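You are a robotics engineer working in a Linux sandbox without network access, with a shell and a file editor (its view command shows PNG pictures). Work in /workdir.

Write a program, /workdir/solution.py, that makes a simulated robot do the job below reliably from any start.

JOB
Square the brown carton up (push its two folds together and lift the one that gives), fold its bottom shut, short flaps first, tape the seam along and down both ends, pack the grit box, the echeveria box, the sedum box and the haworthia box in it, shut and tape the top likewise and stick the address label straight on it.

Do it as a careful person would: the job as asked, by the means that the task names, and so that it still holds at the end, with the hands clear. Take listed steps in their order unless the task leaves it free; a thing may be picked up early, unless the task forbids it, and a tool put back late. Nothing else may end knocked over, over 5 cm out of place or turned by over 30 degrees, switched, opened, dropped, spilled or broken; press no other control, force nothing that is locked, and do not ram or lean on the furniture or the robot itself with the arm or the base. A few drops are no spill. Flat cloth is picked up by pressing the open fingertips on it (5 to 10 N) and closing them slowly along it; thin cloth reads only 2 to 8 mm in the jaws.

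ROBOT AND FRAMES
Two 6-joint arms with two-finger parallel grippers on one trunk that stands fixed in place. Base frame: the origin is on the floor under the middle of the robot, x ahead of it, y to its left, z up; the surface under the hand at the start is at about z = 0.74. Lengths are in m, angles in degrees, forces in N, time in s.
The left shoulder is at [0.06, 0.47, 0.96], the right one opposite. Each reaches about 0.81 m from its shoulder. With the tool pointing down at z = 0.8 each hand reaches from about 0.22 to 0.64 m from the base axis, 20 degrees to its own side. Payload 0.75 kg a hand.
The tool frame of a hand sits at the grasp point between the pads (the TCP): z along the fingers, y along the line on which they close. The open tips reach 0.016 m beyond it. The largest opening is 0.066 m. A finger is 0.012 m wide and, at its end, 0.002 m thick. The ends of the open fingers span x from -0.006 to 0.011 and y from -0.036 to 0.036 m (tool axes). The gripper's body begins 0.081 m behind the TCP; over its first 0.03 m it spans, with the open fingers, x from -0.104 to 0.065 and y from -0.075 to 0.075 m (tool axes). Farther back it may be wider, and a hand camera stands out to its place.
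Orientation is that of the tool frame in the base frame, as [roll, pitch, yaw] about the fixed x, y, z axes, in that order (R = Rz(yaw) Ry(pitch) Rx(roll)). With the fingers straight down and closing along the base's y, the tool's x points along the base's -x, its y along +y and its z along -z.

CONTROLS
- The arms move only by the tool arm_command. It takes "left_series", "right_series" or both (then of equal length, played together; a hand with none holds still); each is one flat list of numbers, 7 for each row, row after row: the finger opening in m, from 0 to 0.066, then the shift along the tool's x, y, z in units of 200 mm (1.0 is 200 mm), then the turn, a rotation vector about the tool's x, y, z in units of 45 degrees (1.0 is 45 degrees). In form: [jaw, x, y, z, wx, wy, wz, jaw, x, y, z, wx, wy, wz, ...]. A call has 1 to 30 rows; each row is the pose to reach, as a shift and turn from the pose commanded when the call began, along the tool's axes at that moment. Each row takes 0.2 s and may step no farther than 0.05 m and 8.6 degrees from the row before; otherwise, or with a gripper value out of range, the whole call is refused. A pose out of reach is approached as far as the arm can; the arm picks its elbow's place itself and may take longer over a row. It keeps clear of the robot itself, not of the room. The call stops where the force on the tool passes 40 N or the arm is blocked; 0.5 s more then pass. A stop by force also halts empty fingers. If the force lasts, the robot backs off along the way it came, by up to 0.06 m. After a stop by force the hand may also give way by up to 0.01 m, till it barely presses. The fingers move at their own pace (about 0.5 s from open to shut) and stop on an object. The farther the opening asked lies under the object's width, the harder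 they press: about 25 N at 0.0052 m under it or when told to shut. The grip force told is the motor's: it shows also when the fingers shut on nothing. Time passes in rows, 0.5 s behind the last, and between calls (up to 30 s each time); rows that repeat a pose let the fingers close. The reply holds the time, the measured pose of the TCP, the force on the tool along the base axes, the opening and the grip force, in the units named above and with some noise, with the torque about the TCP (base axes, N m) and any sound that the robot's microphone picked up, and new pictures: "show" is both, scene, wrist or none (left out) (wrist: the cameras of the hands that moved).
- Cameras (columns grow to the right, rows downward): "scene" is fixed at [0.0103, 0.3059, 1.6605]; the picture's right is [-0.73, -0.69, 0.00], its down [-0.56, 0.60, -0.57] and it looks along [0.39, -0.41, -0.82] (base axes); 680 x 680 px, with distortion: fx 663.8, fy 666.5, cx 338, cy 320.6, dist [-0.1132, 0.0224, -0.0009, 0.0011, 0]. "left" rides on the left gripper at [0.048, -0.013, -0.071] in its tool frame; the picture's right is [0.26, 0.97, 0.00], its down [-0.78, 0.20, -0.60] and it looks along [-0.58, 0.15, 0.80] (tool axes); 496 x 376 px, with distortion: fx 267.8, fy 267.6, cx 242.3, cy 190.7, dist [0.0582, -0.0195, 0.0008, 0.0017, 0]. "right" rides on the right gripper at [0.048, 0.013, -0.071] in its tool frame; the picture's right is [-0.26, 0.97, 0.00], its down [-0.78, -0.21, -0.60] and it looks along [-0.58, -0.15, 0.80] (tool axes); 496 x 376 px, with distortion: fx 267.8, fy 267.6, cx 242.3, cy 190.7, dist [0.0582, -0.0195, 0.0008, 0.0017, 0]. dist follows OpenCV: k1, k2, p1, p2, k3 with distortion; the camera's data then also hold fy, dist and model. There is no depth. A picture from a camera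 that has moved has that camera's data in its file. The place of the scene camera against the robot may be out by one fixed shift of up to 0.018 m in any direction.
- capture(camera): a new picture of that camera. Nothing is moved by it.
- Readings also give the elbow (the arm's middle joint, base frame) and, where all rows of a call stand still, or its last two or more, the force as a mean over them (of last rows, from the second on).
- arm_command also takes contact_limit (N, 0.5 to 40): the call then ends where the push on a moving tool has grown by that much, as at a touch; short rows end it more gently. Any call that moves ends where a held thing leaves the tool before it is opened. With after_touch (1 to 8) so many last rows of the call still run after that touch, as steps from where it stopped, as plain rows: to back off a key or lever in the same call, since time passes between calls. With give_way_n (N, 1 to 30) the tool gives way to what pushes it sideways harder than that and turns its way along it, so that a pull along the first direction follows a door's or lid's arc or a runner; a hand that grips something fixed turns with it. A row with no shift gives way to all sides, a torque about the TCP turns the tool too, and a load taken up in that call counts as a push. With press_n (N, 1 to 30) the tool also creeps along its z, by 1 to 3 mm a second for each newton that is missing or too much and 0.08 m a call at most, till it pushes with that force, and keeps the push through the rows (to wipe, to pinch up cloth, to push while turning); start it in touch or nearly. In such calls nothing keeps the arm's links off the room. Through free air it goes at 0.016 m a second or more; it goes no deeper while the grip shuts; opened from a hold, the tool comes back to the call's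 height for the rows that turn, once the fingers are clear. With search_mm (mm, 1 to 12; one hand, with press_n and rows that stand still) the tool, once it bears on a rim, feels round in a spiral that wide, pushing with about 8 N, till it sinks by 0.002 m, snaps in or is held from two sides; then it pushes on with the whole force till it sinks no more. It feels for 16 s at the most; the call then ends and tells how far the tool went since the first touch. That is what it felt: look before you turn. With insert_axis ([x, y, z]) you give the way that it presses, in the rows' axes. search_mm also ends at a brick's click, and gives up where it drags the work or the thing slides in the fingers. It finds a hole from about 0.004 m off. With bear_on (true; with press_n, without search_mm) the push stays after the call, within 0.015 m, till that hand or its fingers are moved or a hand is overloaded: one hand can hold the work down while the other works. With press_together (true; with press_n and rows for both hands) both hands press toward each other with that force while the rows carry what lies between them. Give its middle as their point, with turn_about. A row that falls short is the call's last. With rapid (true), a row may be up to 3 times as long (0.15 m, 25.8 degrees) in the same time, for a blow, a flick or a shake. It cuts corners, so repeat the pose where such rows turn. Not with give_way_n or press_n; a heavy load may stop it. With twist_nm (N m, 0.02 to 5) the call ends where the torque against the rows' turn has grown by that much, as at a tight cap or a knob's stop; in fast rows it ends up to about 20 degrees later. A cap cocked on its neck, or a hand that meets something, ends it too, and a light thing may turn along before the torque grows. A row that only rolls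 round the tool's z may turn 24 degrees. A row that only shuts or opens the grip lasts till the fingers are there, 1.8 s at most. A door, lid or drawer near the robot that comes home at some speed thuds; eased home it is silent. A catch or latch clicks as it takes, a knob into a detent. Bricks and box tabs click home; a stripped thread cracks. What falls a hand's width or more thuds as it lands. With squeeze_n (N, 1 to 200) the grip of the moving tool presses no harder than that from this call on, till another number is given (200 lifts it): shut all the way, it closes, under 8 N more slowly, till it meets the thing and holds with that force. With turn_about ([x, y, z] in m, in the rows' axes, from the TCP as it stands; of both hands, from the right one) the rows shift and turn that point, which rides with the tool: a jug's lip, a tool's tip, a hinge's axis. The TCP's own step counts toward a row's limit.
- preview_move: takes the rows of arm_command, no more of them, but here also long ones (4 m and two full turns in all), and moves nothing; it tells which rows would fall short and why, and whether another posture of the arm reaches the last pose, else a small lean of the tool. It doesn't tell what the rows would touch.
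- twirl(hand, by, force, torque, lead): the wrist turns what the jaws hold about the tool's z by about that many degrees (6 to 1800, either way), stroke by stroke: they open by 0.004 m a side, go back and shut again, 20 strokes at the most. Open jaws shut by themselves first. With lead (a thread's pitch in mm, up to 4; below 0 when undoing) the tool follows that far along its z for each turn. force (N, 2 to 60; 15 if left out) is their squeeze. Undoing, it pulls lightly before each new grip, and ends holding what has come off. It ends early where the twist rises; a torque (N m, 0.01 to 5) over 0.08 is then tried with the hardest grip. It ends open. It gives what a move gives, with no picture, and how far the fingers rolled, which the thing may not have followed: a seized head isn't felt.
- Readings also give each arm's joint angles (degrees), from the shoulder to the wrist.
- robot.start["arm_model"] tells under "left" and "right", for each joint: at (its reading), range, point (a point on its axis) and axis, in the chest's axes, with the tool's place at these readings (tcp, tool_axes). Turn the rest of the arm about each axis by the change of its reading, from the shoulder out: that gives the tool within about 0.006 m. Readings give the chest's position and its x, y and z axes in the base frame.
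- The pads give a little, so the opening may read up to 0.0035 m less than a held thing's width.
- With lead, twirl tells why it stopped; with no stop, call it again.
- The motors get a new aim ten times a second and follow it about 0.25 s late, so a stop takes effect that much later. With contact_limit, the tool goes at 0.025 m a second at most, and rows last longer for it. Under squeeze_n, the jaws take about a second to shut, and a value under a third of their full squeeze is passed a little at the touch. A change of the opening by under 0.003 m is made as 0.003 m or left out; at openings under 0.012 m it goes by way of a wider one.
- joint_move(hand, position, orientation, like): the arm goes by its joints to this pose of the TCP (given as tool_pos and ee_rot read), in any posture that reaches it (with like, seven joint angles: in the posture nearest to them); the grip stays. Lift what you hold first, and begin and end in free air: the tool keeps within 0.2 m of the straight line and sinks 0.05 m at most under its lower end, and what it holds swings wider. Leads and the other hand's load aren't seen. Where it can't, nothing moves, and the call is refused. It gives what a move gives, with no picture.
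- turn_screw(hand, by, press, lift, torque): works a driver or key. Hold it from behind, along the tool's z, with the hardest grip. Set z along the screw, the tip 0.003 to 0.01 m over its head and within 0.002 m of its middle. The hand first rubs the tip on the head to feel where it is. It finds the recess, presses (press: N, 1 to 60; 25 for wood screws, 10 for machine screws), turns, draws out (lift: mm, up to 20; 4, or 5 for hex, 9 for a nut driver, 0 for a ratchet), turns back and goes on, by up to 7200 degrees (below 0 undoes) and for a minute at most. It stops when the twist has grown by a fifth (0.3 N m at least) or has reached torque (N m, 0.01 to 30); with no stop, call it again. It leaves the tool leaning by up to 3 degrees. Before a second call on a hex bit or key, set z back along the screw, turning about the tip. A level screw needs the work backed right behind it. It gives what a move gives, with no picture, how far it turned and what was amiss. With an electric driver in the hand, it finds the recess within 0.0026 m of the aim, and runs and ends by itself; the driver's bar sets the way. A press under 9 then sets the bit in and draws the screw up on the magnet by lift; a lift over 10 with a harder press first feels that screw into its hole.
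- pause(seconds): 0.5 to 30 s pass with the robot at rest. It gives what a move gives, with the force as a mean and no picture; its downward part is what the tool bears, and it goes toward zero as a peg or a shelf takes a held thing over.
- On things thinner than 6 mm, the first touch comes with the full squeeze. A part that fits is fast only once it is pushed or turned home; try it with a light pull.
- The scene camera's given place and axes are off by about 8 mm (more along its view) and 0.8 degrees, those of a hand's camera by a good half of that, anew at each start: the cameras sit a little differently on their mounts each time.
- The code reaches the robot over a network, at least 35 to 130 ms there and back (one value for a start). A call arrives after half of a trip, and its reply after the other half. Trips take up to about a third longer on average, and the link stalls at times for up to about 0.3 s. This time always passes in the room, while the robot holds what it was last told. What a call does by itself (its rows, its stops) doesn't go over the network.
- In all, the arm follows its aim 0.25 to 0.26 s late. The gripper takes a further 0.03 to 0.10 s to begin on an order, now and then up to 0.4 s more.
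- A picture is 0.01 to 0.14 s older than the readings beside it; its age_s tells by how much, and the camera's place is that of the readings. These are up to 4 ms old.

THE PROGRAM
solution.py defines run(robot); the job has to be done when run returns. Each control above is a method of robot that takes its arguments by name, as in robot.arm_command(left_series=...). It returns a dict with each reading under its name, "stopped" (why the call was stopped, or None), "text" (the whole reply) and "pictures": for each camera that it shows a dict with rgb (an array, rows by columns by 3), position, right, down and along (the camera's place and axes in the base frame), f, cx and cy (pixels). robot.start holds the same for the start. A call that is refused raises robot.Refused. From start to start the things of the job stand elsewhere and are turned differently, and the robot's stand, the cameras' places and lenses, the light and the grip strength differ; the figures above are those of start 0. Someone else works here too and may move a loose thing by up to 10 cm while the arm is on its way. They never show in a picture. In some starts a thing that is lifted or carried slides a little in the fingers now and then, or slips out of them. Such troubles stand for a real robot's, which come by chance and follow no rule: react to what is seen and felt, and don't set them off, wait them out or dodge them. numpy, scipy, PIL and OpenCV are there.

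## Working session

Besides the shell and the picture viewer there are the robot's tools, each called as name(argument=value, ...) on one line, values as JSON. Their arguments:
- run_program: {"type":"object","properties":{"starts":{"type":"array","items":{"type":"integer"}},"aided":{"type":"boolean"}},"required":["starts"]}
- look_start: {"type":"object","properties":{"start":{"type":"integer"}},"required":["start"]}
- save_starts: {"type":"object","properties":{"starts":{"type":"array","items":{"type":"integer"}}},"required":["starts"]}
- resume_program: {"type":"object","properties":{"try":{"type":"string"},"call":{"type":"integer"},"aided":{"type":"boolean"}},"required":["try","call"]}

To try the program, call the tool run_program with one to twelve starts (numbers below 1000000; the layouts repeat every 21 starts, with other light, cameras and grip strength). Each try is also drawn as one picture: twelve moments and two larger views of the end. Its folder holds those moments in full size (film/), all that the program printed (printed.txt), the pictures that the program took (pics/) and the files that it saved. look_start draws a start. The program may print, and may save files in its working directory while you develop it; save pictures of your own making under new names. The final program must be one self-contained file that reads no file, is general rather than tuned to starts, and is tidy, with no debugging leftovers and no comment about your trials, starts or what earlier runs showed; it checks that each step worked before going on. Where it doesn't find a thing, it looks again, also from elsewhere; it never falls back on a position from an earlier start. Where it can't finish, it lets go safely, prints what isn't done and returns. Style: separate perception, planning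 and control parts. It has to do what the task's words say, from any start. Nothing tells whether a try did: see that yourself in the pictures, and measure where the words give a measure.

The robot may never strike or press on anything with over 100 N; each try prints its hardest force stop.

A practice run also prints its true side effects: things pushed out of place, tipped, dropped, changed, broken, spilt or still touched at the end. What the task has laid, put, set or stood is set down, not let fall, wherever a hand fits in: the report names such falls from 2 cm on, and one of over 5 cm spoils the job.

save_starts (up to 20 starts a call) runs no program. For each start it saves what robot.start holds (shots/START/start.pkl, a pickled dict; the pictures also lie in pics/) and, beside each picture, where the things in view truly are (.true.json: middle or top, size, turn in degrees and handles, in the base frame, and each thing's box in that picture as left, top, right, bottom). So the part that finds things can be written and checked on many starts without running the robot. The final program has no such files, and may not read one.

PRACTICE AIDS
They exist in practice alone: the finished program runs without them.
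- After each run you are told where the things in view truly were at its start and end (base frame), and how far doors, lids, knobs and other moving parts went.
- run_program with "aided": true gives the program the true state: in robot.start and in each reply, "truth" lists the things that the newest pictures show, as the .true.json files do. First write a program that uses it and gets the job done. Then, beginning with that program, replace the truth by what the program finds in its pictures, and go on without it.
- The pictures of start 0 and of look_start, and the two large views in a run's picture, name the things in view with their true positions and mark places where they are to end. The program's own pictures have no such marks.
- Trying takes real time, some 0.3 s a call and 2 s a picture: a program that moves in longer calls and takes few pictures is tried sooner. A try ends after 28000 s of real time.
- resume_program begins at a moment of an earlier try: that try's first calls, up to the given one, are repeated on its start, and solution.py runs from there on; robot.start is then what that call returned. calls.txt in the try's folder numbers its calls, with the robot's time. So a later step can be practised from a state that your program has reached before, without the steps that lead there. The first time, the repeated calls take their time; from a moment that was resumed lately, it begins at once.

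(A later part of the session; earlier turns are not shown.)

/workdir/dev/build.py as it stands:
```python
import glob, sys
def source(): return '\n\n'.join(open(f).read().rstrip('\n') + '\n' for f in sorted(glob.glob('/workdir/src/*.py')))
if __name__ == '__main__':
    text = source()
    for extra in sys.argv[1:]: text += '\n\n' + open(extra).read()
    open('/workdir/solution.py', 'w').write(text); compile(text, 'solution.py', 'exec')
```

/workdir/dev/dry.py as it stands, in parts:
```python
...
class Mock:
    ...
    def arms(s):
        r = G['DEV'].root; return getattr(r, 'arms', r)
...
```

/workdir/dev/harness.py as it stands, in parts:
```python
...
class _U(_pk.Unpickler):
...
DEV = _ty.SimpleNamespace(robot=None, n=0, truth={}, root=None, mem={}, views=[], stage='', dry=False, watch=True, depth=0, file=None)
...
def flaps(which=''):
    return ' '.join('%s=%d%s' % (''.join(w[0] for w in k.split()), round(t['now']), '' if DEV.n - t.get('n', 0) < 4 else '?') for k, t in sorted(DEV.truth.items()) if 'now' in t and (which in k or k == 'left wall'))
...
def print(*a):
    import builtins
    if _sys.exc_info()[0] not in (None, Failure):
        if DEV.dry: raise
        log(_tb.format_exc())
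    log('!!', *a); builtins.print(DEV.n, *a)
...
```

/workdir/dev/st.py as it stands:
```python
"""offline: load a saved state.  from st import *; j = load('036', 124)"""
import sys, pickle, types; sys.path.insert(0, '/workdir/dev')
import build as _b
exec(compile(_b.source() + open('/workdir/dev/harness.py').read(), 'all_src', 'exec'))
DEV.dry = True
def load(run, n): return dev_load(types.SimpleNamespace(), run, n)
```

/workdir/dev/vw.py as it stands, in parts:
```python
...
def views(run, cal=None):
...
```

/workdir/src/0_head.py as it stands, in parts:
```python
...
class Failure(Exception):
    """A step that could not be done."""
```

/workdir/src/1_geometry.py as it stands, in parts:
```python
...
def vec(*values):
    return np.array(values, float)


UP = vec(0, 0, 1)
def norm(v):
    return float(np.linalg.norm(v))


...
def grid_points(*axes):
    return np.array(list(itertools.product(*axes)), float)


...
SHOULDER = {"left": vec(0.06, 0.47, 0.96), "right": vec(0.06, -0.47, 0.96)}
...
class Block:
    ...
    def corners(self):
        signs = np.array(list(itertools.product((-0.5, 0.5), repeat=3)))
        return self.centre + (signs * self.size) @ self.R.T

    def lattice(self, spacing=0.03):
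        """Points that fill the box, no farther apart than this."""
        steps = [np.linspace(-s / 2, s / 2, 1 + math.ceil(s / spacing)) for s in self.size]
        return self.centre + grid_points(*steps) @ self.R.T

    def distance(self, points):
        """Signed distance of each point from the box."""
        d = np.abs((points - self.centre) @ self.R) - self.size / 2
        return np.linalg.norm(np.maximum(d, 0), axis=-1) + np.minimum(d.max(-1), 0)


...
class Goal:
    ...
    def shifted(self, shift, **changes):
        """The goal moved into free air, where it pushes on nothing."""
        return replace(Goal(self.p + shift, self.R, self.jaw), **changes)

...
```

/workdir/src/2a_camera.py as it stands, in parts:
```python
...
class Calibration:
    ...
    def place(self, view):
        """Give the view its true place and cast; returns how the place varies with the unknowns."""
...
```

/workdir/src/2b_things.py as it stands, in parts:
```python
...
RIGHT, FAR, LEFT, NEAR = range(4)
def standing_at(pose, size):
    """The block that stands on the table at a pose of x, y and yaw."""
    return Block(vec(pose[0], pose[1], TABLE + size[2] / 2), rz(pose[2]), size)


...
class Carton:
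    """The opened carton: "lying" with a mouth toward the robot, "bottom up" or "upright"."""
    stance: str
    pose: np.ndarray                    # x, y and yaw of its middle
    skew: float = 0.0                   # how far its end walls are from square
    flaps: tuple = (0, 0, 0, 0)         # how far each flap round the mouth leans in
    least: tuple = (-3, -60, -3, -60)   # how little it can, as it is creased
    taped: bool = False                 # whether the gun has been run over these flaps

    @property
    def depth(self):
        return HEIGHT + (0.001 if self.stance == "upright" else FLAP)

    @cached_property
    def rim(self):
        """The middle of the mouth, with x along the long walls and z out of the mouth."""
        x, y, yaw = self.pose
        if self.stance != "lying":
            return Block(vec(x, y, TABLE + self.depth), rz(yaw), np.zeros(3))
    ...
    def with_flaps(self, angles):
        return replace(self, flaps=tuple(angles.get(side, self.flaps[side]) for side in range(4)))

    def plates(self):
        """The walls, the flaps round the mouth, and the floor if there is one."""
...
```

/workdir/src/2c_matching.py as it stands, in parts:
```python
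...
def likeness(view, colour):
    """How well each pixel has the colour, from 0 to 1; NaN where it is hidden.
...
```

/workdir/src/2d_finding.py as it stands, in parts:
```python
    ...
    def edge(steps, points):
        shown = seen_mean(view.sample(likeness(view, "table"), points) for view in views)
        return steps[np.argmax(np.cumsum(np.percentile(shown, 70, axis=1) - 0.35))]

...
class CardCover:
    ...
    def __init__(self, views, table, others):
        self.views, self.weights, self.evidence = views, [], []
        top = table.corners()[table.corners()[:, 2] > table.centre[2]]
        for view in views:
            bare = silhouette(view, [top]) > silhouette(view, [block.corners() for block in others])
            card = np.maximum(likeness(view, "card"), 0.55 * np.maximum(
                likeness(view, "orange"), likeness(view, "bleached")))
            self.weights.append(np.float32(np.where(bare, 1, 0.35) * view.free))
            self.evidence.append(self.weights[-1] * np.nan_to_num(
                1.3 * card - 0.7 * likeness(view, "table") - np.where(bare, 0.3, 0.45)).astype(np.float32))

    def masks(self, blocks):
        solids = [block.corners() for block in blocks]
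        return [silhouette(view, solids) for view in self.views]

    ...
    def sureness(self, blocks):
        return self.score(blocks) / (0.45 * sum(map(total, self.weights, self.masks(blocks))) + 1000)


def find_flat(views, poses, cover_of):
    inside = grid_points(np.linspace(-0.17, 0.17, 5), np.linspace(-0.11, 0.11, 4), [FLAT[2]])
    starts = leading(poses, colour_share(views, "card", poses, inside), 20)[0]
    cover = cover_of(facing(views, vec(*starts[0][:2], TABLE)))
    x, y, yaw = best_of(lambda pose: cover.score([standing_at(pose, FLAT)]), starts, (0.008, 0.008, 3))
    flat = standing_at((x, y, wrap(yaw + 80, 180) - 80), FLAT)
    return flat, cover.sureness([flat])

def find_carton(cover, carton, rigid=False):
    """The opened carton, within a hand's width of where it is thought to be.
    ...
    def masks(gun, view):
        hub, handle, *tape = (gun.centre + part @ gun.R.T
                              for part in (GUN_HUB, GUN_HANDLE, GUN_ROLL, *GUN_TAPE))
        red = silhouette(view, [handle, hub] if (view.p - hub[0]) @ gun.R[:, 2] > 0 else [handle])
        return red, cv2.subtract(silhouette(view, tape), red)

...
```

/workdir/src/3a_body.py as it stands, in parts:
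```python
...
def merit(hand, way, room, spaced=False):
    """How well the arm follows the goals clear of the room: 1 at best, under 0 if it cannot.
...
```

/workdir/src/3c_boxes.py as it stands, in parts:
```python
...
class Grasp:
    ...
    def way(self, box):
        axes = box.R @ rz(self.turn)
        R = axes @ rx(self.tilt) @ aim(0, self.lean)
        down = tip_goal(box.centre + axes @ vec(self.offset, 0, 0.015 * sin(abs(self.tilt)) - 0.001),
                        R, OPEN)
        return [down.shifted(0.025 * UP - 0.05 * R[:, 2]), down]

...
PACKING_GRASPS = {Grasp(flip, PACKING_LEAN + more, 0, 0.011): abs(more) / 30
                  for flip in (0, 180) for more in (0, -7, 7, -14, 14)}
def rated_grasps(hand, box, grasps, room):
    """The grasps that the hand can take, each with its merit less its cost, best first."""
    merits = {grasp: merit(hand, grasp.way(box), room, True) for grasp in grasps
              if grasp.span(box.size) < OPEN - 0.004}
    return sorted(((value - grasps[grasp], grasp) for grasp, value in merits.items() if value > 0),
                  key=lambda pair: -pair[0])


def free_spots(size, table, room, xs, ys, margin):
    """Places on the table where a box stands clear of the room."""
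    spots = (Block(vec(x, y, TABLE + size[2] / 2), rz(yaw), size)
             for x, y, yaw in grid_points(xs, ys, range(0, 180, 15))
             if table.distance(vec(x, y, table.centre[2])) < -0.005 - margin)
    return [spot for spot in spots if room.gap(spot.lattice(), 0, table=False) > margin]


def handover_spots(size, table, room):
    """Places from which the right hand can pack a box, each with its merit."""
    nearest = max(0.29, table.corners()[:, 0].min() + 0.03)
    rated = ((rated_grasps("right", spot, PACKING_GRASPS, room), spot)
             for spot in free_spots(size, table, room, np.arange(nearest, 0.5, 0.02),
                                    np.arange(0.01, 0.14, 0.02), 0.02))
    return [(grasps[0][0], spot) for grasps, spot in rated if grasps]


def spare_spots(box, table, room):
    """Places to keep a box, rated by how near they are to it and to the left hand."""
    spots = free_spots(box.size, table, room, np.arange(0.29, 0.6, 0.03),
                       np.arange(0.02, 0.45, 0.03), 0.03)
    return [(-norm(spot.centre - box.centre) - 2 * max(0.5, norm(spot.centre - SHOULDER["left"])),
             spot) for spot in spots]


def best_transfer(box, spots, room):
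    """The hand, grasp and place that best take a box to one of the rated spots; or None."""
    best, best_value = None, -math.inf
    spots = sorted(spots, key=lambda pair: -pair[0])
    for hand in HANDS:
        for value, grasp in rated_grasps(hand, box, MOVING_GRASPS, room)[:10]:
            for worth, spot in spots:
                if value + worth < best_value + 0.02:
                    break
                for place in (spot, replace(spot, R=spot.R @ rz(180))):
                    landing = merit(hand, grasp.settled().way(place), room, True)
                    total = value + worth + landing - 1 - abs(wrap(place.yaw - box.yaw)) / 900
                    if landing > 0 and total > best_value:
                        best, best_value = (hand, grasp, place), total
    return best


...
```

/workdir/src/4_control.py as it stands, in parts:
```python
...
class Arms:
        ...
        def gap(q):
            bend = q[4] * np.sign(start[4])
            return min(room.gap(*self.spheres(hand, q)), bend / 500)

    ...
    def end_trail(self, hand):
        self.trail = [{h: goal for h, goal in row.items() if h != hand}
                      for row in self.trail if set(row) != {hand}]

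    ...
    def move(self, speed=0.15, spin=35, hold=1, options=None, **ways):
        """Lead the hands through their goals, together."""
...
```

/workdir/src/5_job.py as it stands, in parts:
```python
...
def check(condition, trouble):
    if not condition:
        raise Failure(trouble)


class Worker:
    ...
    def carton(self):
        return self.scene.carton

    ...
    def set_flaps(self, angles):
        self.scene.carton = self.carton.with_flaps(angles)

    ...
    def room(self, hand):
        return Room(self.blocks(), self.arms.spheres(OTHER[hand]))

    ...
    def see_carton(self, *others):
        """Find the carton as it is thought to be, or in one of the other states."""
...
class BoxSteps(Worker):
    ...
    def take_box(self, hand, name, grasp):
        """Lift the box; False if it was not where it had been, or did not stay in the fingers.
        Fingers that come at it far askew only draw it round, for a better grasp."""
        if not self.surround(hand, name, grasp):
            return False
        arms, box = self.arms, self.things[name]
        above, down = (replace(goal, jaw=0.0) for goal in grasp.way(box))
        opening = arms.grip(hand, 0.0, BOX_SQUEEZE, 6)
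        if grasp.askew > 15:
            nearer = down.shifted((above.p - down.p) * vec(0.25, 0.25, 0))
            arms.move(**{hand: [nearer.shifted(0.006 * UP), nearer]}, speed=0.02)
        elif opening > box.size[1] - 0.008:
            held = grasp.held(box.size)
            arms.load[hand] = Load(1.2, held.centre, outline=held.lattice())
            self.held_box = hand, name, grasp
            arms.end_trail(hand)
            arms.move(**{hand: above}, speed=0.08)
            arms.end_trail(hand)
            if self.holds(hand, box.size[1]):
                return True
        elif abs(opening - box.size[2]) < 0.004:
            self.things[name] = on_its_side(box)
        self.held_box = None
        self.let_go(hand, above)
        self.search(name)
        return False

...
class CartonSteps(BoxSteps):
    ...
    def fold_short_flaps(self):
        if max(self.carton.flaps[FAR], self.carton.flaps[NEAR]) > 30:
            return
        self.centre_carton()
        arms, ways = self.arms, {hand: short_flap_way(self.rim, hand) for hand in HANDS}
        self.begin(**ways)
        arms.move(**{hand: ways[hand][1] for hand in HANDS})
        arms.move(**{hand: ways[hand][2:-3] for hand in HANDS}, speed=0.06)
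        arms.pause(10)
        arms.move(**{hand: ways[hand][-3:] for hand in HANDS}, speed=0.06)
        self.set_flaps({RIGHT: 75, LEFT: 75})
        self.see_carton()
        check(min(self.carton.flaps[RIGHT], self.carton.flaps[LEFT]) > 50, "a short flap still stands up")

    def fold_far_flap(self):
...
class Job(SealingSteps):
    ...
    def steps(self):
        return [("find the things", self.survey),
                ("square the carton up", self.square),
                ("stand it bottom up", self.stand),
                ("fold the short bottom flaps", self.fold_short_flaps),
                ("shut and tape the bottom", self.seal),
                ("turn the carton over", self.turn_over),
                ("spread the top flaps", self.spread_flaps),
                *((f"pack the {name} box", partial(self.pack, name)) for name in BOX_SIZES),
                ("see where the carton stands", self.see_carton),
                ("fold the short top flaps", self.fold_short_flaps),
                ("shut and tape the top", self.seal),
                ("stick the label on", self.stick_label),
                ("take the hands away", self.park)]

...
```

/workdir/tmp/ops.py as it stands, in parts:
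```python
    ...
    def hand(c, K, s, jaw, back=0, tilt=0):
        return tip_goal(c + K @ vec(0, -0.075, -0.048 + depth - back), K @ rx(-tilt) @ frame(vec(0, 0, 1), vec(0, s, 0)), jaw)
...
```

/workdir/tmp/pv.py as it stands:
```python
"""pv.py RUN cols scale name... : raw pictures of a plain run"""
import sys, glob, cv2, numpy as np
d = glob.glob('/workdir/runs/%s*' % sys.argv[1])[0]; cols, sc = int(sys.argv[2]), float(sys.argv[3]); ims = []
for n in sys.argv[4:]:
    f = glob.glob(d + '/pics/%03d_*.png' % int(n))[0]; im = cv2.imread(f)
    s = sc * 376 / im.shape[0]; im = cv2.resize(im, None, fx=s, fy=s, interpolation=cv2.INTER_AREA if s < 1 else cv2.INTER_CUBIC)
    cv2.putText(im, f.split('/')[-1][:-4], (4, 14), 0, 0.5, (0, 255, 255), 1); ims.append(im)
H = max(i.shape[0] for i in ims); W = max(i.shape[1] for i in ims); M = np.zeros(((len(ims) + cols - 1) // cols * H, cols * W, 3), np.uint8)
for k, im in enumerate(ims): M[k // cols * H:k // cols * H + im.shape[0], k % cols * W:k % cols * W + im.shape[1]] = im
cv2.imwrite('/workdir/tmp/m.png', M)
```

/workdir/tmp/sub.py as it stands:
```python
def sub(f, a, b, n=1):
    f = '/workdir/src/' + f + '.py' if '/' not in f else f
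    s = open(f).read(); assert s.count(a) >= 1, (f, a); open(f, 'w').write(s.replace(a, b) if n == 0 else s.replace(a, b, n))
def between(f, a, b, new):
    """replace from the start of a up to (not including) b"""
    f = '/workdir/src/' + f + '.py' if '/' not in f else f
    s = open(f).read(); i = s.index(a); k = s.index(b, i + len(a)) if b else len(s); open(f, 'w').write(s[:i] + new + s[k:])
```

```bash
cd /workdir && cat dev/harness.py | head -150; ls runs | grep -c .; ls runs/*/st.pkl | wc -l
```

```text
import pickle as _pk, types as _ty, time as _time, sys as _sys, traceback as _tb
np.set_printoptions(precision=4, suppress=True, linewidth=170)
_G = globals()
class _P(_pk.Pickler):
    def persistent_id(s, o):
        if o is DEV.robot: return 'robot'
        if isinstance(o, type) and _G.get(o.__name__) is o and o.__module__ == Goal.__module__: return 'cls:' + o.__name__
class _U(_pk.Unpickler):
    def persistent_load(s, k): return DEV.robot if k == 'robot' else _G[k[4:]]
DEV = _ty.SimpleNamespace(robot=None, n=0, truth={}, root=None, mem={}, views=[], stage='', dry=False, watch=True, depth=0, file=None)
def log(*a):
    if DEV.dry: return
    if DEV.file is None: DEV.file = open('log.txt', 'w', buffering=1)
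    DEV.file.write(' '.join(map(str, (DEV.n,) + a)) + '\n')
def dev_save():
    if DEV.dry: return
    with open('st.pkl', 'ab') as f:
        import io; b = io.BytesIO(); _P(b).dump((DEV.root, DEV.truth, DEV.mem)); _pk.dump((DEV.n, b.getvalue()), f)
def dev_load(robot, run, n):
    import glob, io
    DEV.robot = robot; DEV.n = n
    with open('/workdir/runs/%sst.pkl' % run if run.endswith('/') else glob.glob('/workdir/runs/%s*/st.pkl' % run)[0], 'rb') as f:
        while True:
            k, b = _pk.load(f)
            if k == n: break
    DEV.root, DEV.truth, DEV.mem = _U(io.BytesIO(b)).load()
    c = DEV.root.arms.calibration
    if not hasattr(c, 'casts'): c.casts = dict(left=vec(-0.1, 0.12), right=vec(0, 0.05), scene=vec(-0.02, 0.08))
    a = DEV.root.arms
    if not hasattr(a, 'trail'): a.trail, a.heard = [], ''; DEV.root.__class__ = Job
    return DEV.root
def dev_new(robot):
    DEV.robot = robot; dev_note(robot.start); j = DEV.root = JOB(robot)
    for k in ('pictures', 'truth'): j.arms.reading.pop(k, None)
    return j
def dev_note(r):
    for t in r.get('truth') or []:
        k = t['name'].replace('brown carton ', ''); old = DEV.truth.get(k)
        if old and 'centre' in t and 'now' not in t and 'centre' in old and norm(vec(*t['centre']) - old['centre']) > 0.012 and DEV.root is not None:
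            d = min(norm(DEV.root.arms.pose(h).p - old['centre']) for h in HANDS)
            if k != 'red tape gun' or 'gun' in DEV.root.things: log('   MOVED', k, old['centre'], old.get('yaw'), '->', t['centre'], t.get('yaw'), 'tilt', t.get('tilt'), 'since', old['n'], 'hand %.2f' % d)
        DEV.truth[k] = dict(t, n=DEV.n)
_call, _view, _move, _lead = Arms.call, Arms.view, Arms.move, Arms.lead
def _dev_call(self, name, **kw):
    if DEV.root is not None: dev_save()
    try: r = _call(self, name, **kw)
    except Exception as e: log('   REFUSED', name, str(e)[:200]); raise
    DEV.n += 1; dev_note(r); self.reading.pop('pictures', None); self.reading.pop('truth', None); DEV.last = r
    odd = {k: x for k, x in r.items() if k not in ('text', 'truth', 'pictures', 'time', 'taken') and x is not None and not k.startswith(('left_', 'right_', 'chest', 'left joints', 'right joints', 'stops so', 'stopped in'))}
    if odd: log('   ODD', name, str(odd)[:200])
    return r
def _dev_view(self, name, tag='', quick=False):
    settled = self.settled
    if quick: self.settled = True
    v = _view(self, name); picture = DEV.last['pictures'][name]
    if quick: self.settled = settled
    DEV.views.append(dict(n=DEV.n, stage=DEV.stage, tag=tag or _sys._getframe(1).f_code.co_name.replace('view_from', _sys._getframe(2).f_code.co_name), quick=quick, name=name, told=v.told, K=v.K, dist=picture['dist'], read={h: self.read_joints(h) for h in HANDS}, jaw={h: self.opening(h) for h in HANDS}, truth=dict(DEV.truth), sum=int(np.asarray(picture['rgb']).astype(np.int64).sum())))
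    return v
def tube():
    t = DEV.truth; L, R_ = vec(*t['left wall']['centre']), vec(*t['right wall']['centre'])
    X = unit(R_ - L); Z = -vec(*t['left wall']['axis']); Z = unit(Z - X * (Z @ X))
    return (L + R_) / 2, np.column_stack([X, np.cross(Z, X), Z])
def flaps(which=''):
    return ' '.join('%s=%d%s' % (''.join(w[0] for w in k.split()), round(t['now']), '' if DEV.n - t.get('n', 0) < 4 else '?') for k, t in sorted(DEV.truth.items()) if 'now' in t and (which in k or k == 'left wall'))
def mm(v): return '[%s]' % ' '.join('%d' % round(1000 * x) for x in v)
def true_text():
    try: c, K = tube()
    except KeyError: return ''
    j = DEV.root; top = j.carton is not None and j.carton.stance == 'upright'
    return '| %s %.0f Z%s %s' % (mm(c), heading(K[:, 0]), '[%.1f %.1f %.1f]' % tuple(K[:, 2]), flaps('top' if top else 'bottom'))
def true_gun(a):
    g = DEV.truth['red tape gun']; P = a.pose('right'); c, h = ((vec(*x) - P.p) @ P.R for x in (g['centre'], g['handles'][0]))
    u = unit(c - h); z = unit(np.cross(u, vec(0, -1, 0))); T = np.column_stack([u, np.cross(z, u), z]) @ rz(-10.3)
    return Block(c, T, GUN), DEV.n - g['n'] < 2
def tell(a, tag, hands):
    if DEV.dry: return
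    if DEV.watch: a.view('scene', tag, True)
    log(tag, *['%s e%s F%s w%.0f' % (h[0].upper(), mm(a.pose(h).p - a.goal(h).p), mm(a.force(h) / 1000), 1000 * a.opening(h)) for h in hands], true_roller(a) if tag.startswith('roll') else true_text())
def _wrap(f):
    def g(self, *a, **k):
        fr = _sys._getframe(1); small = fr.f_code.co_name == 'grip' and fr.f_back.f_code.co_name == 'reach'
        while fr.f_code.co_name in ('grip', 'shift', 'perform'): fr = fr.f_back
        DEV.depth += 1
        try: return f(self, *a, **k)
        finally:
            DEV.depth -= 1
            if not DEV.depth and not small: tell(self, fr.f_code.co_name, [h for h in HANDS if h in k])
    return g
Arms.call, Arms.view, Arms.move, Arms.lead = _dev_call, _dev_view, _wrap(_move), _wrap(_lead)
def _spy(name, text):
    f = _G[name]
    def g(*a, **k):
        t = _time.time(); r = f(*a, **k)
        if not DEV.dry: log('  ', name, text(r, *a), '%.1fs' % (_time.time() - t))
        return r
    _G[name] = g
def _pose(p): return '%s %.1f' % (mm(p[:2]), p[2])
_spy('find_carton', lambda r, *a: '%s skew %.0f flaps %s sure %.2f %s' % (_pose(r[0].pose), r[0].skew, np.round(r[0].flaps), r[1], true_text()))
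def _gun_text(r, *a):
    s = 'roller %s was %s sure %.2f' % (mm(r[0].at(*ROLLER)), mm(a[2].at(*ROLLER)), r[1])
    if 'red tape gun' in DEV.truth: b, fresh = true_gun(DEV.root.arms); s += ' true %s %s' % (mm(b.at(*ROLLER)), fresh)
    return s
_spy('find_held_gun', _gun_text)
_spy('best_transfer', lambda r, *a: r and '%s %s to %s' % (r[0], r[1], _pose(pose_of(r[2]))))
_spy('squaring_place', lambda r, *a: r and '%s -> %s' % (_pose(pose_of(lower_wall(a[0]))), _pose(pose_of(lower_wall(r)))))
TRUE = dict({k: k + ' box' for k in BOX_SIZES}, gun='red tape gun', label='address label')
_search = Scene.search
def _dev_search(self, name, views, poses):
    b, s = _search(self, name, views, poses); t = DEV.truth.get(TRUE.get(name))
    e = 'err %s %.0f' % (mm(b.centre[:2] - t['centre'][:2]), wrap(b.yaw - t['yaw'], 180)) if t else ''
    log('   see', name, _sys._getframe(1).f_code.co_name, _sys._getframe(2).f_code.co_name, len(views), _pose(pose_of(b)), 'sure %.2f' % s, e)
    return b, s
Scene.search = _dev_search
def stage(j, name, *args):
    DEV.stage = name; log('==', name, 't=%.0f' % j.arms.reading['time']); return getattr(j, name)(*args)
def run(robot):
    t = _time.time()
    try: trial(robot)
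    except Exception as e:
        if DEV.dry: raise
        log(_tb.format_exc()); print('FAILED in', DEV.stage, repr(e)[:150])
    finally:
        if DEV.root is not None:
            dev_save(); print('end at call', DEV.n, 'real %.0f s' % (_time.time() - t))
            if not DEV.dry: _pk.dump((DEV.root.arms.calibration.x, DEV.views), open('views.pkl', 'wb'))
JOB = Job
_spy('tape_share', lambda r, *a: '%s end %s views %d' % (r, a[2:3], len(a[0])))
_spy('box_share', lambda r, *a: '%s %.2f' % (a[1], r))
_spy('find_label', lambda r, *a: '%s sure %.2f true %s' % (_pose(pose_of(r[0])), r[1], [DEV.truth.get('address label', {}).get(k) for k in ('centre', 'yaw')]))
def print(*a):
    import builtins
    if _sys.exc_info()[0] not in (None, Failure):
        if DEV.dry: raise
        log(_tb.format_exc())
    log('!!', *a); builtins.print(DEV.n, *a)
def flow(j, first=0, last=99):
    for k, (what, step) in list(enumerate(j.steps()))[first:last]:
        DEV.stage = what; DEV.mem['step'] = k; log('==', k, what, 't=%.0f' % j.arms.reading['time'])
        if not j.attempt(what, step, getattr(DEV, 'tries', 4)): print('GAVE UP at step', k); return
    print('ALL DONE')
def dev_resume(robot, *runs):
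    """find the saved state that matches robot.start among these runs (prefixes)"""
    import glob, io
    DEV.robot = robot
    if DEV.dry: return dev_load(robot, *DRY)
    best = None
    for f in [f for r in runs for f in glob.glob('/workdir/runs/%s*/calls.txt' % r)]:
        for line in open(f):
            w = line.split()
            if len(w) > 2 and w[0].isdigit() and abs(float(w[1]) - robot.start['time']) < 2.5:
148
75
```

```bash
cd /workdir && cat > tmp/te.py <<'E'
from st import *
import glob, io, pickle
out = {}
for f in sorted(glob.glob('/workdir/runs/0[6-8]*start*/st.pkl')):
    s = int(f.split('start')[1].split('/')[0])
    if s % 21 in out: continue
    try:
        with open(f, 'rb') as g:
            n = 0
            while n < 135:
                try: n, b = pickle.load(g)
                except EOFError: break
        DEV.robot = types.SimpleNamespace()
        root = _U(io.BytesIO(b)).load()[0] if False else globals()['_U'](io.BytesIO(b)).load()[0]
        t = root.scene.table
        if t is not None: out[s % 21] = (round(t.corners()[:, 0].min(), 3), round(t.corners()[:, 1].min(), 2), round(t.corners()[:, 1].max(), 2))
    except Exception as e: print(f, e)
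for k in sorted(out): print(k, *out[k])
E
sed -i 's/from st import \*/from st import *\nimport st; _U = st._U/' tmp/te.py; ./py tmp/te.py | tr '\n' ';'
```

```text
0 2 0.345 -0.73 0.48;0 10 0.295 -0.78 0.42;
```

```bash
cd /workdir && ls runs/081_start44/pics | grep png | tail -62 | tr '\n' ' '; sed -n 1,224p src/2a_camera.py
```

```text
129_scene.png 140_right.png 145_right.png 148_right.png 155_left.png 158_left.png 163_left.png 167_scene.png 173_left.png 176_left.png 191_left.png 192_right.png 193_scene.png 201_left.png 205_right.png 206_scene.png 211_left.png 214_left.png 231_left.png 232_right.png 233_scene.png 256_left.png 260_right.png 261_scene.png 269_right.png 270_scene.png 282_left.png 288_right.png 289_scene.png 298_left.png 299_right.png 300_scene.png 309_left.png 315_right.png 316_scene.png 325_left.png 328_right.png 329_scene.png 338_left.png 339_right.png 340_scene.png 349_left.png 355_right.png 356_scene.png 365_left.png 368_right.png 369_scene.png 378_left.png 379_right.png 380_scene.png 388_left.png 395_right.png 396_scene.png 405_left.png 408_right.png 409_scene.png 418_left.png 419_right.png 420_scene.png 428_left.png 435_right.png 436_scene.png # ----------------------------------------------------------------------------
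# Perception: cameras and self-calibration
# ----------------------------------------------------------------------------

TABLE_COLOUR = vec(-0.09, -0.2)


class View:
    """One undistorted picture; `p` and `R` hold its calibrated place, `free` its usable pixels."""

    def __init__(self, name, picture, joints=None):
        self.name, self.joints = name, joints
        u, _, vt = np.linalg.svd(np.array([picture[k] for k in ("right", "down", "along")], float))
        self.told = np.array(picture["position"], float), u @ vt
        self.p, self.R = self.told
        self.K = np.array([[picture["f"], 0, picture["cx"]],
                           [0, picture.get("fy", picture["f"]), picture["cy"]], [0, 0, 1.0]])
        rgb, lens = np.asarray(picture["rgb"]), np.array(picture.get("dist", [0] * 5), float)
        self.rgb = cv2.undistort(rgb, self.K, lens)
        filled = cv2.undistort(np.full(rgb.shape[:2], 255, np.uint8), self.K, lens)
        self.free = cv2.erode(filled, np.ones((5, 5)), borderValue=0) == 255
        self.cast, self.maps = np.zeros(2), {}

    def project(self, points):
        image = (points - self.p) @ (self.K @ self.R).T
        return np.clip(image[..., :2] / np.maximum(image[..., 2:], 1e-4), -3e4, 3e4)

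    def bearings(self, pixels):
        """Unit rays in the camera's axes."""
        return unit(np.c_[pixels, np.ones(len(pixels))] @ np.linalg.inv(self.K).T)

    def sample(self, image, points):
        """The image's values where the points show; NaN where they are hidden or outside."""
        pixels = self.project(points).astype(np.float32).reshape(-1, 2)
        rows = np.resize(pixels, (len(pixels) // 4096 + 1, min(len(pixels), 4096), 2))
        values = cv2.remap(image, rows, None, cv2.INTER_LINEAR, borderValue=(math.nan,) * 4)
        return values.reshape(-1, *image.shape[2:])[:len(pixels)].reshape(
            points.shape[:-1] + image.shape[2:])

    def without(self, hidden):
        """A copy in which these pixels count as hidden."""
        view = copy.copy(self)
        view.free, view.maps = self.free & ~hidden, {}
        view.colours = np.where(view.free[..., None], self.colours, np.float32("nan"))
        return view

    def tinted(self, cast):
        """A copy with this further cast taken out."""
        view = copy.copy(self)
        view.colours, view.maps = self.colours - np.float32([*cast, 0]), {}
        return view

    def tints(self):
        """The logarithms of red to green, of blue to green, and of the brightness."""
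        red, green, blue = cv2.split(cv2.log(cv2.GaussianBlur(np.float32(self.rgb), (0, 0), 0.8) + 12))
        tints = cv2.merge([red - green, blue - green, (red + green + blue) / 3])
        tints[~self.free] = math.nan
        return tints

    @cached_property
    def colours(self):
        return self.tints() - np.float32([*self.cast, 0])


class Calibration:
    """The offsets of the joint readings and of the cameras' mounts, and the cameras' casts.

    The offsets are found by a bundle adjustment over features that several pictures share.
    """
    SLOTS = {"left": slice(6, 12), "right": slice(18, 24), "scene": slice(24, 30)}
    JOINTS = {"left": slice(0, 6), "right": slice(12, 18)}
    SPREAD = np.r_[np.tile([1.0, 0.3, 0.3, 3, 3, 3, 0.004, 0.004, 0.004, 0.25, 0.25, 0.25], 2),
                   [0.012] * 3, [0.8] * 3]

    def __init__(self):
        self.x = np.zeros(30)
        self.covariance = np.diag(self.SPREAD ** 2)
        self.casts = dict.fromkeys(self.SLOTS, np.zeros(2))

    def offsets(self, hand):
        return self.x[self.JOINTS[hand]]

    def place(self, view):
        """Give the view its true place and cast; returns how the place varies with the unknowns."""
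        view.cast = self.casts[view.name]
        p, R = view.told
        axes = np.eye(3)
        slope = np.zeros((6, 30))
        if view.name != "scene":
            q = view.joints + self.offsets(view.name)
            tcp_told, axes_told = forward(view.name, view.joints)[:2]
            tcp, axes = forward(view.name, q)[:2]
            change = axes @ axes_told.T
            p, R = tcp + change @ (p - tcp_told), R @ change.T
            directions, points = joint_axes(view.name, q)
            slope[:, self.JOINTS[view.name]] = np.radians(
                np.c_[np.cross(directions, p - points), directions].T)
        mount = self.x[self.SLOTS[view.name]]
        view.p, view.R = p + axes @ mount[:3], R @ turned(axes @ mount[3:]).T
        slope[:, self.SLOTS[view.name]] = np.kron(np.diag([1, math.radians(1)]), axes)
        return slope

    def balance(self, views):
        """Find each camera's colour cast from how the table looks in it."""
        spots = grid_points(np.arange(0.35, 0.7, 0.01), np.arange(-0.6, 0.36, 0.01), [TABLE])
        for name in self.casts:
            casts = np.vstack([view.sample(view.tints(), spots) for view in views if view.name == name])
            casts = casts[casts[:, 2] > 3.6, :2] - TABLE_COLOUR
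            for reach in (0.2, 0.12, 0.07):
                near = casts[np.linalg.norm(casts - self.casts[name], axis=1) < reach]
                if len(near) > 100:
                    self.casts[name] = np.median(near, 0)
        for view in views:
            self.place(view)

    def solve(self, views):
        """False if the views share too few features."""
        marks = [find_features(view) for view in views]
        pairs = {(a, b): match_features(marks[a][1], marks[b][1])
                 for a in range(len(views)) for b in range(a)}
        for tolerance in (0.06, 0.01, 0.003):
            for view in views:
                self.place(view)
            tracks = link_features(views, marks, pairs, tolerance)
            if len(tracks) < 30:
                return False
            self.adjust(views, marks, tracks, coarse=tolerance > 0.005)
        return True

    def adjust(self, views, marks, tracks, coarse):
        seen_by = np.array([v for track in tracks for v, _ in track])
        point_of = np.array([k for k, track in enumerate(tracks) for _ in track])
        bearings = np.array([marks[v][0][i] for track in tracks for v, i in track])
        across = unit(np.cross(bearings, [0, 1, 0]))
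        focal = np.array([views[v].K[0, 0] for v in seen_by])
        gauge = np.stack([across, np.cross(bearings, across)], 1) * focal[:, None, None]

        def per_point(values):
            total = np.zeros((len(tracks),) + values.shape[1:])
            np.add.at(total, point_of, values)
            return total

        points = None
        for step in range(14):
            slopes = np.array([self.place(view) for view in views])[seen_by]
            origins = np.array([view.p for view in views])[seen_by]
            planes = gauge @ np.array([view.R for view in views])[seen_by]
            if points is None:
                normal = planes.transpose(0, 2, 1) @ planes
                points = np.linalg.solve(per_point(normal) + np.eye(3),
                                         per_point(normal @ origins[..., None]))[..., 0]
            rays = points[point_of] - origins
            depth = np.linalg.norm(rays, axis=1)[:, None, None]
            rays = unit(rays)[:, None, :]
            error = (planes * rays).sum(2, keepdims=True)
            miss = np.linalg.norm(error[..., 0], axis=1)
            weight = 1 / (1 + (miss / max(0.8, 30 * coarse * 0.6 ** step)) ** 2)[:, None, None]
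            by_point = (planes - error * rays) / depth
            by_unknown = np.concatenate([-by_point, np.cross(planes, rays)], 2) @ slopes
            wp, wu = ((j * weight).transpose(0, 2, 1) for j in (by_point, by_unknown))
            soft = np.linalg.inv(per_point(wp @ by_point) + 100 * np.eye(3))
            link, pull = per_point(wu @ by_point), per_point(wp @ error)
            self.covariance = np.linalg.inv(
                (wu @ by_unknown).sum(0) - (link @ soft @ link.transpose(0, 2, 1)).sum(0)
                + np.diag(self.SPREAD ** -2))
            change = -self.covariance @ (((wu @ error).sum(0) - (link @ soft @ pull).sum(0))[:, 0]
                                         + self.x / self.SPREAD ** 2)
            self.x = self.x + change
            points = points - (soft @ (pull + link.transpose(0, 2, 1) @ change[:, None]))[..., 0]
        for view in views:
            self.place(view)


def find_features(view):
    """Bearings and descriptors of the picture's SIFT features."""
    sift = cv2.SIFT_create(contrastThreshold=0.015, enable_precise_upscale=True)
    keys, looks = sift.detectAndCompute(cv2.cvtColor(view.rgb, cv2.COLOR_RGB2GRAY),
                                        view.free.astype(np.uint8))
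    if len(keys) < 2:
        return np.zeros((0, 3)), np.zeros((0, 128))
    return (view.bearings(np.array([key.pt for key in keys])),
            np.sqrt(looks / (looks.sum(1, keepdims=True) + 1e-9)))


def match_features(a, b):
    if min(len(a), len(b)) < 2:
        return np.zeros(0, int), np.zeros(0, int)
    likeness = a @ b.T
    mine, best = np.arange(len(a)), likeness.argmax(1)
    apart = np.sqrt(np.maximum(2 - 2 * np.partition(likeness, -2, axis=1)[:, -2:], 0))
    good = (likeness.argmax(0)[best] == mine) & (apart[:, 1] < 0.8 * apart[:, 0])
    return mine[good], best[good]


def link_features(views, marks, pairs, tolerance):
    """Chain the matches whose rays meet in the room into tracks of (view, feature)."""
    parent = {}

    def root(key):
        while parent.setdefault(key, key) != key:
            key = parent[key]
        return key

    for (a, b), (i, j) in pairs.items():
        ray_a, ray_b = marks[a][0][i] @ views[a].R, marks[b][0][j] @ views[b].R
        base = views[b].p - views[a].p
        c = (ray_a * ray_b).sum(1)
        s = (ray_a @ base - c * (ray_b @ base)) / np.maximum(1 - c * c, 1e-9)
        t = s * c - ray_b @ base
        gap = np.linalg.norm(ray_a * s[:, None] - base - ray_b * t[:, None], axis=1)
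        good = (np.minimum(s, t) > 0.08) & (np.maximum(s, t) < 2) & (gap < tolerance * (s + t))
        i, j = i[good], j[good]
        if tolerance > 0.02 and len(i) >= 10:
            flat = [m[:, :2] / m[:, 2:] for m in (marks[a][0][i], marks[b][0][j])]
            fits = cv2.findEssentialMat(*flat, np.eye(3), cv2.RANSAC, 0.999, 0.004)[1]
            fits = np.zeros(len(i), bool) if fits is None else fits.ravel() > 0
            i, j = i[fits], j[fits]
        if len(i) >= (10 if tolerance > 0.02 else 4):
            for x, y in zip(i, j):
                parent[root((a, x))] = root((b, y))
    tracks = {}
    for key in list(parent):
        tracks.setdefault(root(key), []).append(key)
    return [t for t in tracks.values() if len({v for v, _ in t}) > 0.8 * len(t)]
```

```bash
cd /workdir && sed -i 's/n < 135/n < 230/' tmp/te.py; ./py tmp/te.py | tr '\n' ';'; ./py tmp/pv.py 081_start44 3 0.9 309 315 316 282 288 289
```

```text
0 0 0.285 -0.78 0.42;0 1 0.3 -0.73 0.47;0 2 0.345 -0.73 0.48;0 3 0.245 -0.73 0.48;0 4 0.34 -0.78 0.42;0 5 0.295 -0.78 0.42;0 6 0.295 -0.78 0.42;0 7 0.3 -0.78 0.43;0 8 0.295 -0.78 0.43;0 9 0.285 -0.78 0.42;0 10 0.295 -0.78 0.42;0 11 0.255 -0.77 0.44;0 12 0.3 -0.84 0.37;0 13 0.245 -0.83 0.37;0 14 0.29 -0.79 0.42;0 15 0.29 -0.83 0.37;0 16 0.295 -0.78 0.43;0 17 0.335 -0.74 0.47;0 18 0.25 -0.73 0.47;0 19 0.295 -0.82 0.37;0 20 0.295 -0.79 0.42;
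```

View /workdir/tmp/m.png

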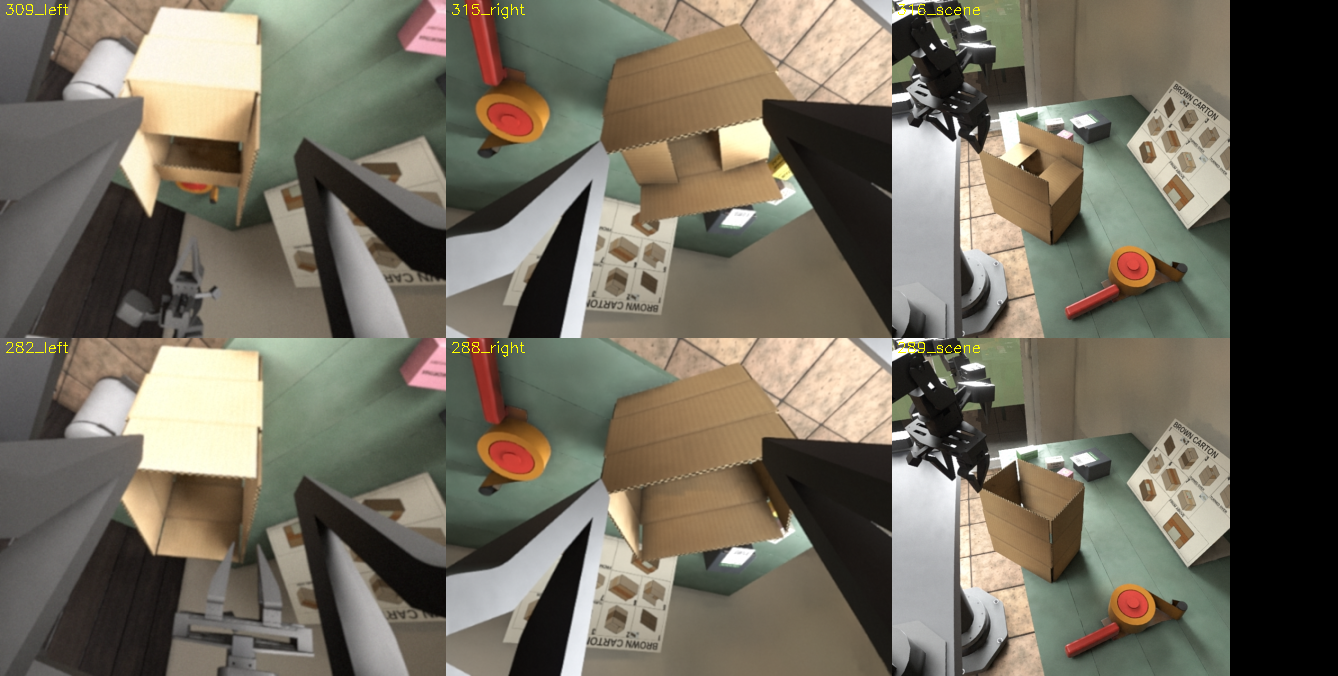

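```bash
cd /workdir && ./py - <<'E'
from sub import *
sub('2d_finding', '''        self.views, self.weights, self.evidence = views, [], []
''', '''        self.views, self.bare, self.weights, self.evidence = views, [], [], []
''')
sub('2d_finding', '''            self.weights.append(np.float32(np.where(bare, 1, 0.35) * view.free))
''', '''            self.bare.append(bare & view.free)
            self.weights.append(np.float32(np.where(bare, 1, 0.35) * view.free))
''')
sub('2d_finding', '''self.masks(blocks))) + 1000)

''', '''self.masks(blocks))) + 1000)

    def upright_share(self, carton, side):
        """How much plain card shows before the table where a folded flap would be if it stood up."""
        upright, folded = (self.masks(c.plates()) for c in (carton.with_flaps({side: 5}), carton))
        shown = np.concatenate([likeness(view, "card")[(a > b) & bare]
                                for view, a, b, bare in zip(self.views, upright, folded, self.bare)])
        return shown.sum() / (len(shown) + 100)

''')
sub('5_job', '''        self.set_flaps({RIGHT: 75, LEFT: 75})
        self.see_carton()
        check(min(self.carton.flaps[RIGHT], self.carton.flaps[LEFT]) > 50, "a short flap still stands up")
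''', '''        unfolded = self.carton
        self.scene.carton = replace(unfolded.with_flaps({RIGHT: 75, LEFT: 75}), least=(55, -60, 55, -60))
        cover = self.scene.cover(self.see_carton())
        if max(cover.upright_share(self.carton, side) for side in (RIGHT, LEFT)) > 0.55:
            self.scene.carton = replace(unfolded, pose=self.carton.pose)
            raise Failure("a short flap still stands up")
''')
sub('3c_boxes', '''    @property
    def askew(self):''', '''    def lift(self, box):
        """Nearly straight up, so that a box that slips falls back on its place."""
        down = self.way(box)[-1]
        return down.shifted(0.06 * UP - 0.015 * down.R[:, 2], jaw=0.0)

    @property
    def askew(self):''')
sub('3c_boxes', '''    merits = {grasp: merit(hand, grasp.way(box), room, True) for grasp in grasps
''', '''    merits = {grasp: merit(hand, grasp.way(box) + [grasp.lift(box)], room, True) for grasp in grasps
''')
between('3c_boxes', 'def free_spots', 'def best_transfer', '''def free_spots(size, table, room, xs, ys, margin):
    """Places where a box stands clear of the room, each with a cost for lying near the table's edge."""
    spots = []
    for x, y, yaw in grid_points(xs, ys, range(0, 180, 15)):
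        spot, inland = standing_at((x, y, yaw), size), -table.distance(vec(x, y, table.centre[2]))
        if inland > 0.028 and room.gap(spot.lattice(), 0, table=False) > margin:
            spots.append((20 * max(0, 0.075 - inland), spot))
    return spots


def handover_spots(size, table, room):
    """Places from which the right hand can pack a box, each with its merit."""
    rated = ((rated_grasps("right", spot, PACKING_GRASPS, room), cost, spot) for cost, spot
             in free_spots(size, table, room, np.arange(0.3, 0.42, 0.01), np.arange(0.02, 0.13, 0.02), 0.02))
    return [(grasps[0][0] - cost, spot) for grasps, cost, spot in rated if grasps]


def spare_spots(box, table, room):
    """Places to keep a box, rated by how near they are to it and to the left hand."""
    spots = free_spots(box.size, table, room, np.arange(0.29, 0.6, 0.03),
                       np.arange(0.02, 0.45, 0.03), 0.03)
    return [(-norm(spot.centre - box.centre) - 2 * max(0.5, norm(spot.centre - SHOULDER["left"])) - cost,
             spot) for cost, spot in spots]


''')
sub('5_job', '''            arms.move(**{hand: above}, speed=0.08)
            arms.end_trail(hand)
            if self.holds''', '''            arms.move(**{hand: grasp.lift(box)}, speed=0.08)
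            arms.end_trail(hand)
            if self.holds''')
E
sed -n 1,60p tmp/stress.py; cat dev/sub.py
```

```text
"""stress.py RUN light,light.. parts : replay the perception of a logged run under other light"""
from vw import *
import sys, re, io, pickle, vw, builtins, copy
print = builtins.print
run, parts = sys.argv[1], sys.argv[3] if sys.argv[3:] else 'sfcgtbl'
LIGHT = dict(own=None, wb=(0.11, -0.03, 5.25), cb=(-0.13, 0.14, 5.25), wd=(0.11, -0.03, 4.5), cd=(-0.13, 0.14, 4.5), nb=(0.0, 0.06, 5.35), wm=(0.09, -0.01, 5.1), cm=(-0.1, 0.12, 5.1))
V0 = [v for v in views(run) if not v.meta['quick']]; L = open('/workdir/runs/%s/log.txt' % run).read().split('\n')
S = {}
with open('/workdir/runs/%s/st.pkl' % run, 'rb') as f:
    try:
        while True: k, b = pickle.load(f); S[k] = b
    except EOFError: pass
U = load.__globals__['dev_load'].__globals__['_U']
def state(n): return U(io.BytesIO(S[n])).load()[0]
n0 = int(next(l for l in L if 'see flat' in l).split()[0]); spots = grid_points(np.arange(0.35, 0.7, 0.01), np.arange(-0.6, 0.36, 0.01), [TABLE])
def survey_views(V):
    W = [v for v in V if v.meta['n'] <= n0]; sc = [v for v in W if v.name == 'scene']
    return [v for v in W if v.name != 'scene'] + [max(sc, key=lambda v: v.free.mean()), sc[-1]]
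own = {}; C0 = state(n0).arms.calibration
for cam in C0.casts:
    t = np.vstack([v.sample(v.tints(), spots) for v in survey_views(V0) if v.name == cam]); t = t[np.linalg.norm(t[:, :2] - TABLE_COLOUR - C0.casts[cam], axis=1) < 0.07]; own[cam] = np.r_[C0.casts[cam], np.median(t[:, 2])]
def lit(light):
    C = copy.copy(C0); out = []
    for v in V0:
        w = copy.copy(v); w.maps = {}; w.__dict__.pop('colours', None); out.append(w)
        if LIGHT[light]:
            r, b, l = 1.1 * (vec(*LIGHT[light]) - own[v.name]); g = l - (r + b) / 3
            w.rgb = np.uint8(np.clip(v.rgb * np.float32(np.exp([g + r, g, g + b])) + 0.5, 0, 255))
    C.casts = dict.fromkeys(C.SLOTS, np.zeros(2)); C.balance(survey_views(out)); [C.place(v) for v in out]
    return out
def fresh(W):
    out = [copy.copy(v) for v in W]
    for v in out: v.maps = {}
    return out
def err(b, name, truth):
    t = truth.get(TRUE.get(name))
    return (1000 * norm(b.centre[:2] - t['centre'][:2]), abs(wrap(b.yaw - t['yaw'], 180))) if t else (0, 0)
TRUE = dict({k: k + ' box' for k in BOX_SIZES}, gun='red tape gun', label='address label')
for light in sys.argv[2].split(','):
    V = lit(light); last = lambda n, k: fresh([v for v in V if v.meta['n'] <= n][-k:]); out = []
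    if 's' in parts:
        W = fresh(survey_views(V)); sc = Scene(); sc.table = find_table(W); t0 = state(n0).scene.table
        out.append('table %d' % (1000 * np.abs(sc.table.corners() - t0.corners()).max()))
        for name in ("flat", "gun", "label", *reversed(BOX_SIZES)):
            b, s = sc.locate(name, W); sc.things[name] = b; e = err(b, name, W[-1].meta['truth']); out.append('%s %.2f%s' % (name[:3], s, '!%d/%d' % e if e[0] > 12 or e[1] > 6 else ''))
        del W
    low = {}; seen = set()
    def note(key, value, n, bad=''):
        if key not in low or value < low[key][0]: low[key] = value, n
        if bad: out.append('<%s %d %s>' % (key, n, bad))
    for i, l in enumerate(L):
        w = l.split()
        if len(w) < 2 or not w[0].isdigit() or int(w[0]) <= n0: continue
        n = int(w[0])
        if 'f' in parts and w[1] == 'see' and (w[4] == 'shows_at' or w[4] == 'find' and int(w[5]) <= 3) and (n, w[2]) not in seen:
            seen.add((n, w[2])); j = state(n - 1); W = j.scene.uncluttered(last(n, int(w[5]))); was = float(w[w.index('sure') + 1])
            if w[2] not in j.things or was < 1: continue
            b, s = j.scene.refit(w[2], W) if w[4] == 'shows_at' else j.scene.locate(w[2], W, 0.13); e = err(b, w[2], W[-1].meta['truth'])
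            note(w[2][:3], s, n, '%d/%d s%.2f' % (*e, s) if s > 1 and (e[0] > 13 or e[1] > 7) else '')
        if 'c' in parts and w[1] == 'find_carton' and (n, 'c') not in seen:
def sub(f, a, b, n=1):
    f = '/workdir/src/' + f + '.py' if '/' not in f else f
    s = open(f).read(); assert s.count(a) >= 1, (f, a); open(f, 'w').write(s.replace(a, b) if n == 0 else s.replace(a, b, n))
def between(f, a, b, new):
    """replace from the start of a up to (not including) b"""
    f = '/workdir/src/' + f + '.py' if '/' not in f else f
    s = open(f).read(); i = s.index(a); k = s.index(b, i + len(a)) if b else len(s); open(f, 'w').write(s[:i] + new + s[k:])
```

```bash
cd /workdir && cat > tmp/us.py <<'E'
"""upright_share on logged runs: before (standing) and after (folded) the short flaps' fold"""
from vw import *
import sys, io, pickle, builtins
print = builtins.print
U = load.__globals__['dev_load'].__globals__['_U']
for run in sys.argv[1:]:
    V = [v for v in views(run) if not v.meta['quick']]; L = open('/workdir/runs/%s/log.txt' % run).read().split('\n'); S = {}
    with open('/workdir/runs/%s/st.pkl' % run, 'rb') as f:
        try:
            while True: k, b = pickle.load(f); S[k] = b
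        except EOFError: pass
    marks = [(int(l.split()[0]), l) for l in L if ' == ' in l]; out = []
    for (n, l), (m, _) in zip(marks, marks[1:]):
        if 'fold the short' not in l: continue
        for k, tag in ((n, 'up'), (m, 'folded')):
            j = U(io.BytesIO(S[k])).load()[0]; W = [v for v in V if v.meta['n'] <= k][-3:]
            c = j.carton if tag == 'folded' else j.carton.with_flaps({RIGHT: 75, LEFT: 75})
            cover = j.scene.cover(W)
            if tag == 'up': c = find_carton(cover, replace(c, least=(55, -60, 55, -60)))[0]
            out.append('%s %.2f %.2f' % (tag, *(cover.upright_share(c, s) for s in (RIGHT, LEFT))))
    print(run, ' | '.join(out))
E
for r in 078_start13 078_start14 078_start15 078_start18 078_start25 078_start31 078_start32 078_start33; do ./py tmp/us.py $r & done; wait; nproc; free -g | head -2
```

```text
Still running in the background as job /tmp/bash_jobs.1000/81c674fe93ba (pid 19568).
```

```bash
cd /workdir; J=/tmp/bash_jobs.1000/81c674fe93ba; cat $J/stdout $J/stderr; cat $J/rc; free -g | head -2; ps aux | grep us.py | head
```

```text
bash: line 966: 19571 Killed                     ./py tmp/us.py $r
               total        used        free      shared  buff/cache   available
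Mem:               3           3           0           0           0           0
```

```bash
cd /workdir && J=/tmp/bash_jobs.1000/81c674fe93ba; kill -- -$(cat $J/pid); sleep 3; ps aux | grep -c "tmp/us.py"; free -m | head -2; nproc; grep -n "upright_share\|def lift" src/*
```

```text
1
               total        used        free      shared  buff/cache   available
Mem:            3984         364        3662          13         164        3620
2
src/2d_finding.py:87:    def upright_share(self, carton, side):
src/3b_plans.py:163:def lifting_leg(base, jaw, angles, most=15):
src/3c_boxes.py:21:    def lift(self, box):
src/5_job.py:460:        if max(cover.upright_share(self.carton, side) for side in (RIGHT, LEFT)) > 0.55:
```

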